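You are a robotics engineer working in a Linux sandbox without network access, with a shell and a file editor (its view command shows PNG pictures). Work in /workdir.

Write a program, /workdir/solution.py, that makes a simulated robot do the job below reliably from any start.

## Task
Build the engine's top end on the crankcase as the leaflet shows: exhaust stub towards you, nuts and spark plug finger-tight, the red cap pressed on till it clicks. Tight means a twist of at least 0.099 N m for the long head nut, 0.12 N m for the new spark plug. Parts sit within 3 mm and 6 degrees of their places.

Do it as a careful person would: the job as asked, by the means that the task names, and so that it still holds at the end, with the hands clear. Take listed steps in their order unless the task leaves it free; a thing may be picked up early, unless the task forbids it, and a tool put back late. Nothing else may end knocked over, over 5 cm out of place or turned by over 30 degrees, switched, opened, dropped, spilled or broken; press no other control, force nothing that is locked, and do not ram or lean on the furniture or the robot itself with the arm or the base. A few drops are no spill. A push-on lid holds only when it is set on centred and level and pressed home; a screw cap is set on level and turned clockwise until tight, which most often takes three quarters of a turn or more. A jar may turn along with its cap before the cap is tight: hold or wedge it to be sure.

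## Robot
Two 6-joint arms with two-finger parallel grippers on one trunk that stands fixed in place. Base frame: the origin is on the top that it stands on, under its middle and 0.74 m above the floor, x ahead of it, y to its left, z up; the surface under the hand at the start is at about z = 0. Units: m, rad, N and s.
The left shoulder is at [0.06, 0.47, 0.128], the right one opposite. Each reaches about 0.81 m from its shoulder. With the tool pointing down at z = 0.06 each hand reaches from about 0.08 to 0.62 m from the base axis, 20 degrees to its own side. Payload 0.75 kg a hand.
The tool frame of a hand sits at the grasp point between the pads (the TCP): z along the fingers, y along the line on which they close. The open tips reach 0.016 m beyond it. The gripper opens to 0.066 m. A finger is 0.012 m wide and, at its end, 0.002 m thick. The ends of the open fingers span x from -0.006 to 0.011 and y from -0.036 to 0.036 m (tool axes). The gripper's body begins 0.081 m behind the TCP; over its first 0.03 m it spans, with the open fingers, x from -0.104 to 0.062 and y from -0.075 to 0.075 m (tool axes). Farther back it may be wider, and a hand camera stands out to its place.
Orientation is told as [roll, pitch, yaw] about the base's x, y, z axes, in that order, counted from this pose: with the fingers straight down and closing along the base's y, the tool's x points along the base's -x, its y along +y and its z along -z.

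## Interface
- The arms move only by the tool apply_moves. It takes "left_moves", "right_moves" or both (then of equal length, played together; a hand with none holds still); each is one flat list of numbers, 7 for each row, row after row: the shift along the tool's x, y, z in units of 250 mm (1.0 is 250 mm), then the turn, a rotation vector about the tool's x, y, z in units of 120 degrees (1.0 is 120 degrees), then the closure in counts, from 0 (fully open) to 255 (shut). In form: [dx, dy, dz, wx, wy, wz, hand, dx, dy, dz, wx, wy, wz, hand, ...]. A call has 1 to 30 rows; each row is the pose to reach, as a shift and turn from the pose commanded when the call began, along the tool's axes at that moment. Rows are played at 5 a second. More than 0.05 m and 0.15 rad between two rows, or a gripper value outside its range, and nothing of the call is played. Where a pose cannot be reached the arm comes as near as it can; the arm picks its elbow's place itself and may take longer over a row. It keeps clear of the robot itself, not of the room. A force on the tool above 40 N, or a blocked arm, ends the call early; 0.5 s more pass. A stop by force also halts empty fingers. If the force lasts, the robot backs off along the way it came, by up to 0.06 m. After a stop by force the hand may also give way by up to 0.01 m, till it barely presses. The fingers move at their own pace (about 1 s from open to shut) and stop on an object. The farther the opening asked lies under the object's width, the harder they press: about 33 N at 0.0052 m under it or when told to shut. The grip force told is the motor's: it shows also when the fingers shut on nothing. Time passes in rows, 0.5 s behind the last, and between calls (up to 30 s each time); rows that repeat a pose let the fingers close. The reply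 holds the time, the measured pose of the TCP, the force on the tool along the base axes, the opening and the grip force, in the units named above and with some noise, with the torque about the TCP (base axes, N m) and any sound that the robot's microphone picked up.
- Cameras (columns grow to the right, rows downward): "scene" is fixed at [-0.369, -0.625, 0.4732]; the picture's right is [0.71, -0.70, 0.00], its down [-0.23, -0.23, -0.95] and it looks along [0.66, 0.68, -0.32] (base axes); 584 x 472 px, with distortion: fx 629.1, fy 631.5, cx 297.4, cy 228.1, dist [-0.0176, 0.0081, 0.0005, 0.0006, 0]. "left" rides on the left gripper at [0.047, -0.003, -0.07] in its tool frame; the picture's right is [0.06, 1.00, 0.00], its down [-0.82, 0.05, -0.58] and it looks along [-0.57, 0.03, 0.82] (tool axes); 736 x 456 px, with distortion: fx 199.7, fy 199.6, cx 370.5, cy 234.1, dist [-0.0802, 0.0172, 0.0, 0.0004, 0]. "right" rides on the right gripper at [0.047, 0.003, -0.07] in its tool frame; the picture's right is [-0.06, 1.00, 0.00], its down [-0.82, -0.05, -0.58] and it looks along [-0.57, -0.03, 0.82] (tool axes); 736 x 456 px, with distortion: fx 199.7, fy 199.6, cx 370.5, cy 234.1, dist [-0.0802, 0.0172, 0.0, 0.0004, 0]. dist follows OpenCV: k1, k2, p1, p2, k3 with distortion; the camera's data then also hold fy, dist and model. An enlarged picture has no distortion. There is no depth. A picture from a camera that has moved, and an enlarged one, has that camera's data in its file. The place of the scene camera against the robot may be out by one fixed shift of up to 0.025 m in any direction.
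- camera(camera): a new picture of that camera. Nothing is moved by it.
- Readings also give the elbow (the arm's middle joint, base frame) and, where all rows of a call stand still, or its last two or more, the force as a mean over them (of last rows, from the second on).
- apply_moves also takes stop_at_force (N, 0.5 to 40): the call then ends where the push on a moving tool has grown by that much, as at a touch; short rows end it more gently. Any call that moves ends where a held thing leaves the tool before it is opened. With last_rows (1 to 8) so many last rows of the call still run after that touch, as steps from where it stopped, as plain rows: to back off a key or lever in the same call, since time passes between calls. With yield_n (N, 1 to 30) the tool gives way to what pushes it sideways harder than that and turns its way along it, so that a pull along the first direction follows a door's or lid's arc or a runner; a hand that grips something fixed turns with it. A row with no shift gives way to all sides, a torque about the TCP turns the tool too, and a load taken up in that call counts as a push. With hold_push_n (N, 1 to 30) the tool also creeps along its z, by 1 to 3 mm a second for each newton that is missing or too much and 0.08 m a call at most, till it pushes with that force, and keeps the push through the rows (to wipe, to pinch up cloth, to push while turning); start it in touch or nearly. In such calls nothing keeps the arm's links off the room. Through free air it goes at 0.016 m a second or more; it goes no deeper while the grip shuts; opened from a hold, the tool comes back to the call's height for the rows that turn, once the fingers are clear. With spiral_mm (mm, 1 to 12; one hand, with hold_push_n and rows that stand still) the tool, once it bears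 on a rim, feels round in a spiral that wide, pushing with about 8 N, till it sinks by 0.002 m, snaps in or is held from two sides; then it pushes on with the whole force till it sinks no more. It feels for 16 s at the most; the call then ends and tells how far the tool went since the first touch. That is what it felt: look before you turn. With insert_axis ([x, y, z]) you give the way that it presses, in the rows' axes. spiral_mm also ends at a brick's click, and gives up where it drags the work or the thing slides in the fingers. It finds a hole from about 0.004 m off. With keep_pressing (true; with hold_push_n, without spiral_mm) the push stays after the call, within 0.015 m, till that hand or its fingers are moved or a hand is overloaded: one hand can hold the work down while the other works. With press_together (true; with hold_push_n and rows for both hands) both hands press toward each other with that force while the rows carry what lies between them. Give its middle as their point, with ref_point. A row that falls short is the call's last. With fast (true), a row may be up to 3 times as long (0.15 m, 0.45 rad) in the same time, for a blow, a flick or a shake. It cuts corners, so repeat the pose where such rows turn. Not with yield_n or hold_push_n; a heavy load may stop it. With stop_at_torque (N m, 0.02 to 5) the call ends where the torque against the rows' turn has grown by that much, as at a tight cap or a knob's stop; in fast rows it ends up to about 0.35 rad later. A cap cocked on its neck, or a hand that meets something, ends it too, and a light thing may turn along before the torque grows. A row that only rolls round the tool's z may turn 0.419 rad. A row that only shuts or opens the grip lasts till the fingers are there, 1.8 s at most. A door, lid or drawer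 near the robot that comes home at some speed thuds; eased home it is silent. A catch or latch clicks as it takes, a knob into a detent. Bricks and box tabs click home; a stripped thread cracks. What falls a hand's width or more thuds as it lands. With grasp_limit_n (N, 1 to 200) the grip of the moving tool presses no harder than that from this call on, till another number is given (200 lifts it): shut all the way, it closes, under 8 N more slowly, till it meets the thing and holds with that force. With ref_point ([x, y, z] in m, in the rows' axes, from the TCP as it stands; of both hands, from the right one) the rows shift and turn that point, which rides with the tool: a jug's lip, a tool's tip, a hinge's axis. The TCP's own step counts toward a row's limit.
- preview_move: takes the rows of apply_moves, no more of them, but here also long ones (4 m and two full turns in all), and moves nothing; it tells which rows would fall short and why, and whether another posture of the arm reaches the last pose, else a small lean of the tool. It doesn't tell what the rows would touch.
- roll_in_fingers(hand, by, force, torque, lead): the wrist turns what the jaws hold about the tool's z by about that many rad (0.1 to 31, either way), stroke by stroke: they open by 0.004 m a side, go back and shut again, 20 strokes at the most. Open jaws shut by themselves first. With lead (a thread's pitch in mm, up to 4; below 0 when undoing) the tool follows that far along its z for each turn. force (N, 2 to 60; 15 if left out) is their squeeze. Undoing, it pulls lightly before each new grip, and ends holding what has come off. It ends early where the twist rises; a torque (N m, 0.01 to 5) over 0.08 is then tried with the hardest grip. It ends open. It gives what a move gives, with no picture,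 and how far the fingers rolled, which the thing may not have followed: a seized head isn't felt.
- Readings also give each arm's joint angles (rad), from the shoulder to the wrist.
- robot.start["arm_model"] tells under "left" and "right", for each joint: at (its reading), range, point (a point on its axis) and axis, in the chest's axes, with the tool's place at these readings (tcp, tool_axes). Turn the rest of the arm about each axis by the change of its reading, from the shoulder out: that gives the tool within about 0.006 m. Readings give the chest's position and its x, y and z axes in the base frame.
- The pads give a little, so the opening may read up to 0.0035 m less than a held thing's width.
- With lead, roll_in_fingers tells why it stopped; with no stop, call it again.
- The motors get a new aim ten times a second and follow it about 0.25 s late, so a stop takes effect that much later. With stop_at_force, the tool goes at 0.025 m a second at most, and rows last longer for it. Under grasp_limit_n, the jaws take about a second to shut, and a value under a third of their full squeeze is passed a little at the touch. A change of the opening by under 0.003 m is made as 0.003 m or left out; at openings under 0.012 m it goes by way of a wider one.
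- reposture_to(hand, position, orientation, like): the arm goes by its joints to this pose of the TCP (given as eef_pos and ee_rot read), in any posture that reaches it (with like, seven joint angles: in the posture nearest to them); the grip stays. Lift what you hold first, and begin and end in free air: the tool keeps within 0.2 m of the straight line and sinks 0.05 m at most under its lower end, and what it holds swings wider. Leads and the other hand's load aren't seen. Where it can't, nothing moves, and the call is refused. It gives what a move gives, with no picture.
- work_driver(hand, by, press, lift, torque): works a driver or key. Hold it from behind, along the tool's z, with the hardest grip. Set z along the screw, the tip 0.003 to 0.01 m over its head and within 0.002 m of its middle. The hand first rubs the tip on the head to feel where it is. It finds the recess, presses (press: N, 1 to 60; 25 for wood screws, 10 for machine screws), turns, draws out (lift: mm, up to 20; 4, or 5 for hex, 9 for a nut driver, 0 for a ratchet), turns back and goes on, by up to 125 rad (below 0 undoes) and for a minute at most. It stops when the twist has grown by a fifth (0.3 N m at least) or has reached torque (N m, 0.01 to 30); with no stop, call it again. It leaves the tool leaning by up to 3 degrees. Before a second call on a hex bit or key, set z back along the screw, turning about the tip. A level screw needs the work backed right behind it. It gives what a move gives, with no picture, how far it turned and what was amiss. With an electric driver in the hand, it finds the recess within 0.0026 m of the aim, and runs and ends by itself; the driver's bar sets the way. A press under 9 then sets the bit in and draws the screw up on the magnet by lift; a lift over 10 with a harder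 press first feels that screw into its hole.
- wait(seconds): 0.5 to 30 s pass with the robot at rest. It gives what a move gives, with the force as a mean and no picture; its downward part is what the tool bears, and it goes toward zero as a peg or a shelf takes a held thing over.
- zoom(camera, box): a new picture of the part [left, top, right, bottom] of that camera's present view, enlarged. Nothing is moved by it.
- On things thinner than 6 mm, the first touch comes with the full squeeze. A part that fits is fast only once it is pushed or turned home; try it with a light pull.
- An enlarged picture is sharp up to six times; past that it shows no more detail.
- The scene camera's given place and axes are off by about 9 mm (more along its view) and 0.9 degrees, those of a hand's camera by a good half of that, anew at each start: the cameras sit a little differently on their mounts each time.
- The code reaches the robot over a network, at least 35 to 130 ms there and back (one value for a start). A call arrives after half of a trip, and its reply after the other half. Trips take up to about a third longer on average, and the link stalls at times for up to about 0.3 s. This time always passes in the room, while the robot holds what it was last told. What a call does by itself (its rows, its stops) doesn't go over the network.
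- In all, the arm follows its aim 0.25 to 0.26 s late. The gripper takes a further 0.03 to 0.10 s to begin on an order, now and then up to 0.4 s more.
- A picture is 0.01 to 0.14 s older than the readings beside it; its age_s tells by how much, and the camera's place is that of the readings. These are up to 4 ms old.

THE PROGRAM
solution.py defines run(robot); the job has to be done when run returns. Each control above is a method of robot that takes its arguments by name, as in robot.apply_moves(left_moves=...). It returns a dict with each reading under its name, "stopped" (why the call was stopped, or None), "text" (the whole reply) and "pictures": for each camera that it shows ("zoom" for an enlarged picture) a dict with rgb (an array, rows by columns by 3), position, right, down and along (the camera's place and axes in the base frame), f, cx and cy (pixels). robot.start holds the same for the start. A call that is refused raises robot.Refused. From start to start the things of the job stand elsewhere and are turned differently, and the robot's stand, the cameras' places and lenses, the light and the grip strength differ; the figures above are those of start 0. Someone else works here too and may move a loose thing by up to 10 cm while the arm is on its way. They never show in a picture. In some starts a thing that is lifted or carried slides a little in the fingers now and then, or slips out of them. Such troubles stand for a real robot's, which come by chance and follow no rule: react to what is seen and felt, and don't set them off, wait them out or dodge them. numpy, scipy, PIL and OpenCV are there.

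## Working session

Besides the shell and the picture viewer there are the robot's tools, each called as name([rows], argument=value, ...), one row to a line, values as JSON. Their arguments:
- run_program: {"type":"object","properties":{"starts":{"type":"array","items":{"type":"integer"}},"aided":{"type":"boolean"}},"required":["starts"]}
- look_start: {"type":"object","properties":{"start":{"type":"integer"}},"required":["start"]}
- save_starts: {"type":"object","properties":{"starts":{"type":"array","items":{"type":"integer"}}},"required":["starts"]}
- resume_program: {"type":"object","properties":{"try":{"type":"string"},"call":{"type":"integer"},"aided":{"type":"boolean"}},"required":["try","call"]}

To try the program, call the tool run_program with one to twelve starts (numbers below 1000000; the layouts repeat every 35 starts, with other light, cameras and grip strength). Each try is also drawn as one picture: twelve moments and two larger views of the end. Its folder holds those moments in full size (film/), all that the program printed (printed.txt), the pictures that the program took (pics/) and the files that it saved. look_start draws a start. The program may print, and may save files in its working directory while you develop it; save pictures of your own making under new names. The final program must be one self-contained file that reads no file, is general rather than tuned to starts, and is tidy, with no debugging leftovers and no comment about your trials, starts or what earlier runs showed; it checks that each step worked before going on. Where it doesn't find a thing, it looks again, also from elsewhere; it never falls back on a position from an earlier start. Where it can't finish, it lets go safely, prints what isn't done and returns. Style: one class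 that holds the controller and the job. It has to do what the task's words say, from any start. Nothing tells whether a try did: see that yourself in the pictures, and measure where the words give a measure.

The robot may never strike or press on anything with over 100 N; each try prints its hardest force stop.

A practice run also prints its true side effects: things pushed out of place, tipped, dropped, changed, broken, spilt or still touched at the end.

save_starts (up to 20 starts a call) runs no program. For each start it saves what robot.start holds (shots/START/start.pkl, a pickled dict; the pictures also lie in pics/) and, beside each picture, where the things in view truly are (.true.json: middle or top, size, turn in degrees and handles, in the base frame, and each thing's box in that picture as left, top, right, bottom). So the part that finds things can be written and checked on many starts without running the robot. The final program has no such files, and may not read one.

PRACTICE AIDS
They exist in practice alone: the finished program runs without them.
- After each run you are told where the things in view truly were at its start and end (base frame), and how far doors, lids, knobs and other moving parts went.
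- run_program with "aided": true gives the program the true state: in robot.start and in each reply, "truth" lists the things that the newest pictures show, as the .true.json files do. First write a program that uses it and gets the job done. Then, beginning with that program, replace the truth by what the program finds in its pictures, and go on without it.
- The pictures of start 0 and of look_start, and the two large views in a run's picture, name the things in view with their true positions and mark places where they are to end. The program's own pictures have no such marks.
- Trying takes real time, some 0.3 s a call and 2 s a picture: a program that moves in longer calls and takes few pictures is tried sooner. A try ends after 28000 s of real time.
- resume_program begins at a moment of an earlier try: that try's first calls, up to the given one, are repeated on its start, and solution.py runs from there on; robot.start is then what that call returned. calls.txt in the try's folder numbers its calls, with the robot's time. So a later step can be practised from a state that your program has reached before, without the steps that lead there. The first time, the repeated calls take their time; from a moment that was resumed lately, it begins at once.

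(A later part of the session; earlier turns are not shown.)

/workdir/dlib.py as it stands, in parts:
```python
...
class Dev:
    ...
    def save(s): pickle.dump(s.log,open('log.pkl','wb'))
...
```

View /workdir/runs/060_start692/film.png

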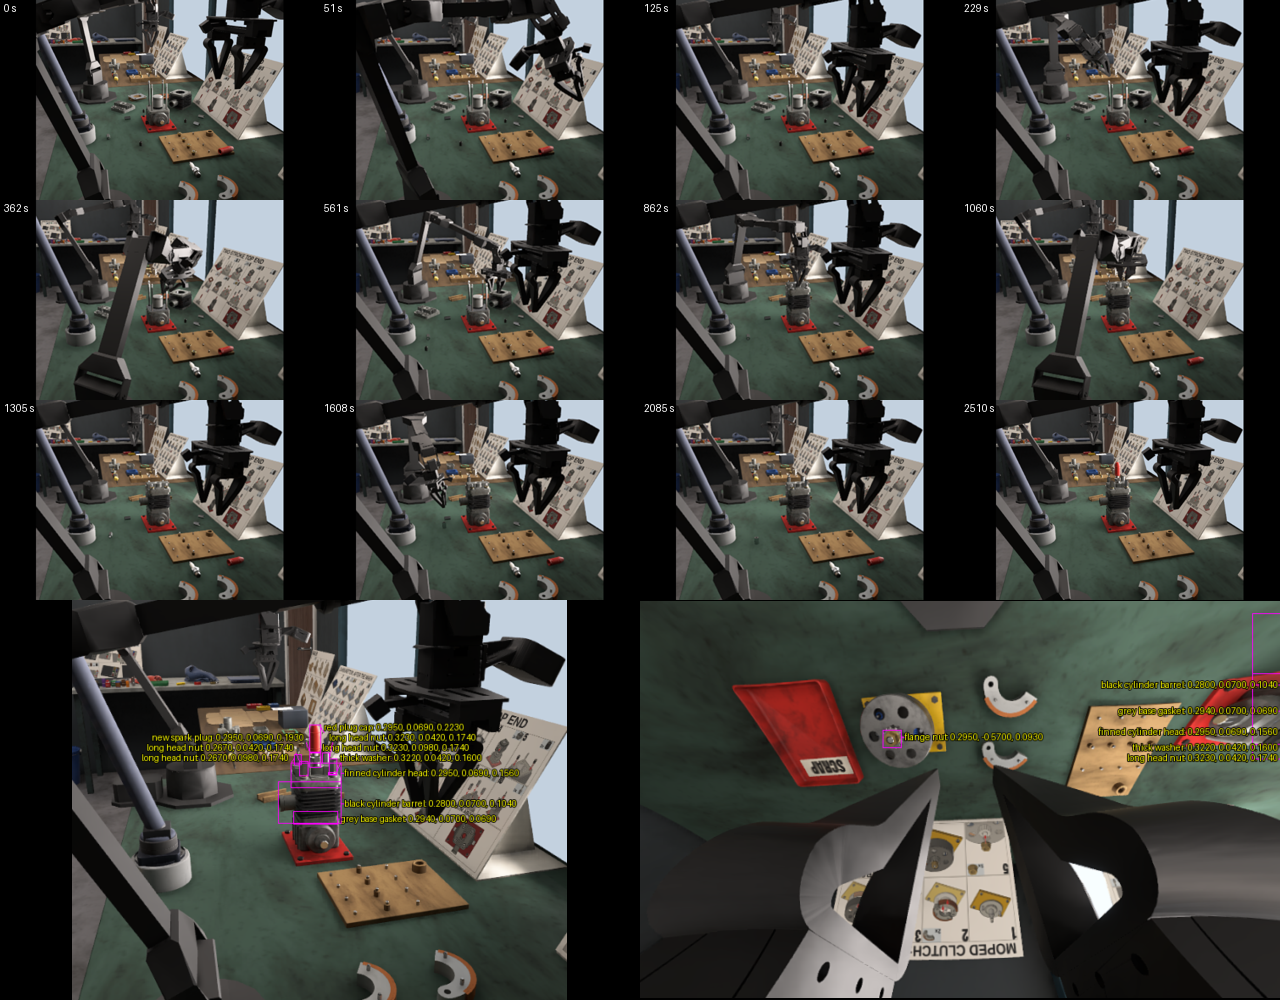

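```bash
cd /workdir && python -c "
from PIL import Image, ImageDraw
import glob
fs=sorted(glob.glob('runs/060_start*/film.png'))
W,H=496,400
out=Image.new('RGB',(W*4,H*3))
for i,f in enumerate(fs):
    im=Image.open(f).convert('RGB').crop((996,400,1244,600)).resize((W,H),Image.LANCZOS)
    ImageDraw.Draw(im).text((6,H-16),f.split('/')[1],fill=(255,255,0))
    out.paste(im,((i%4)*W,(i//4)*H))
out.save('ends_060.png')"
```

```text
(no output)
```

View /workdir/ends_060.png

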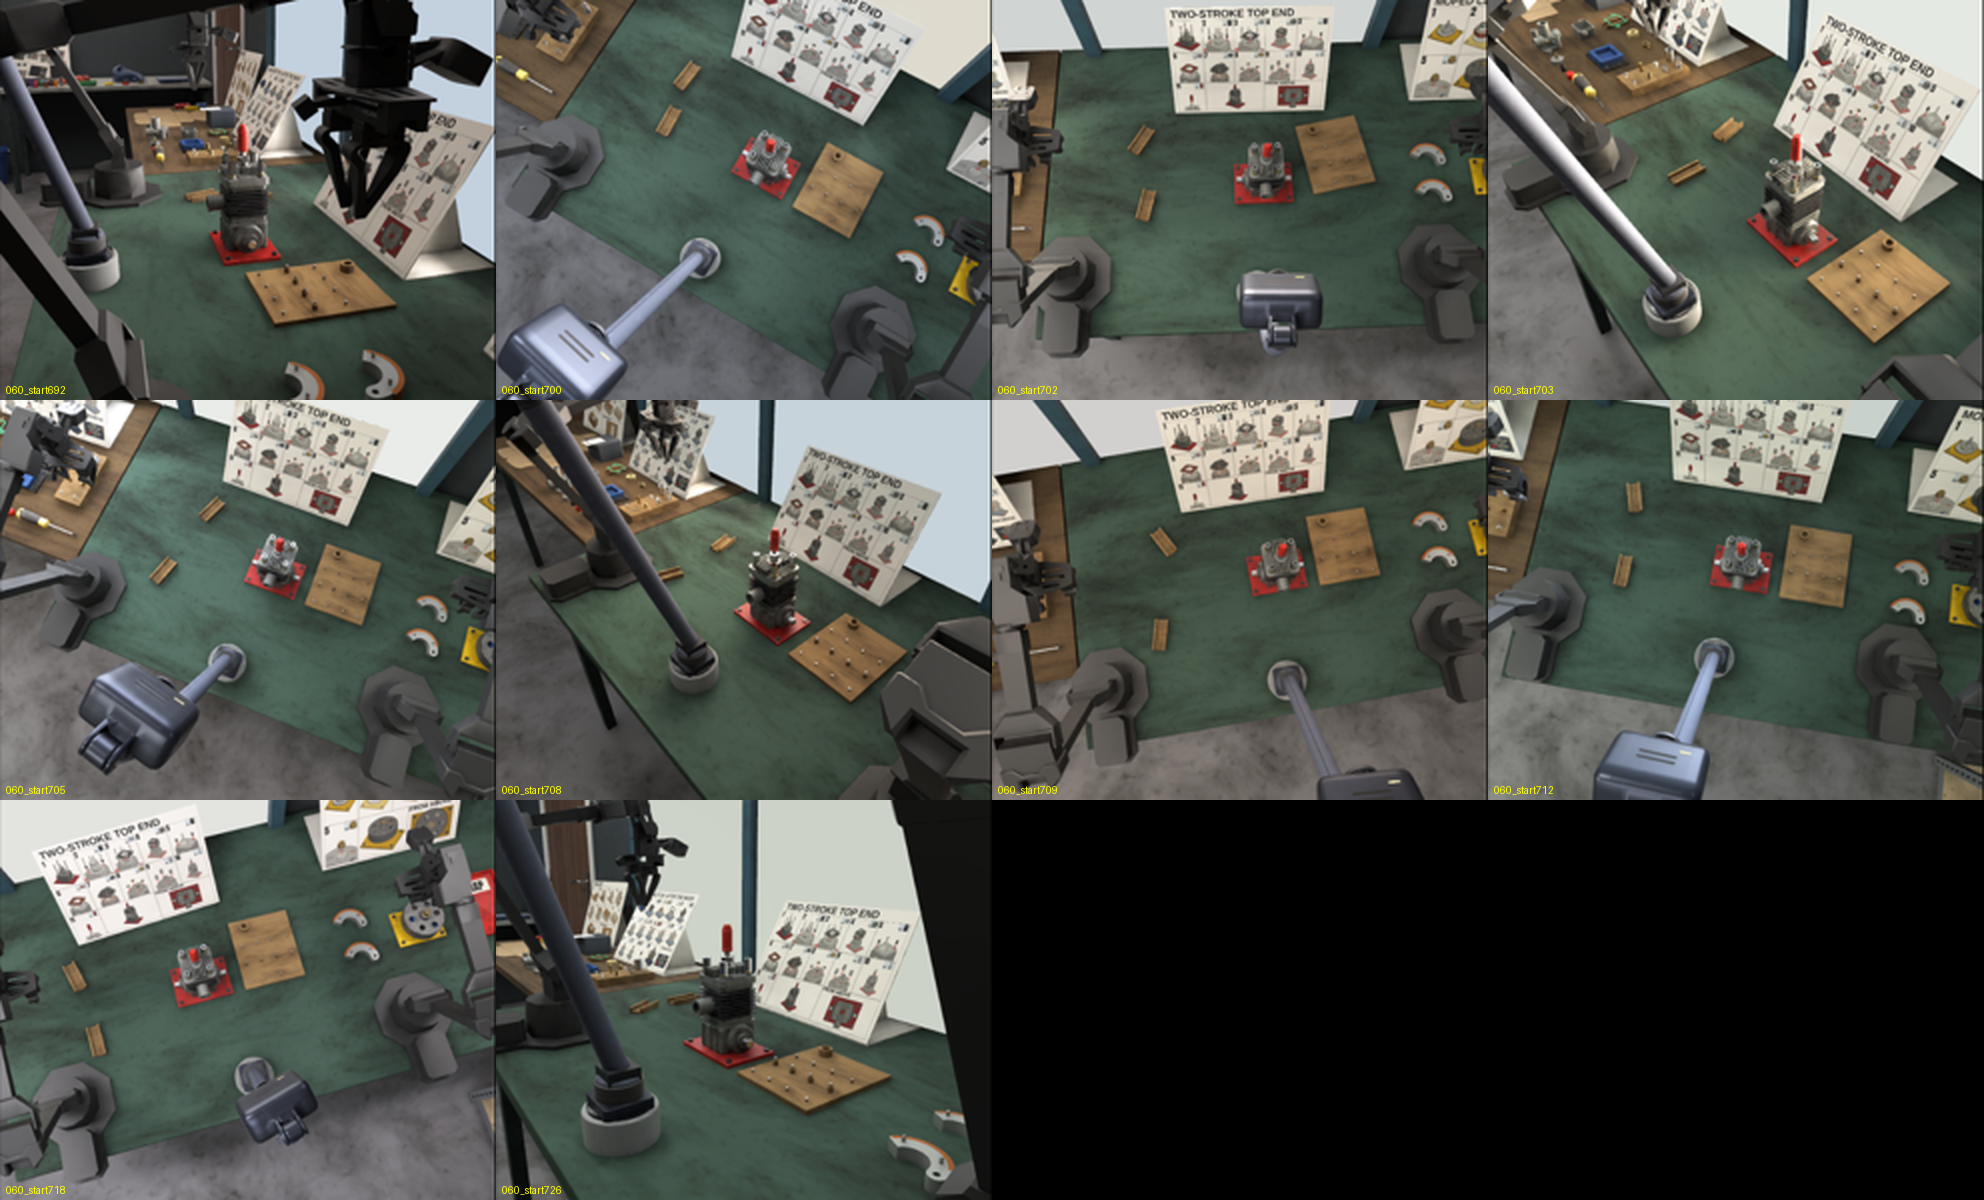

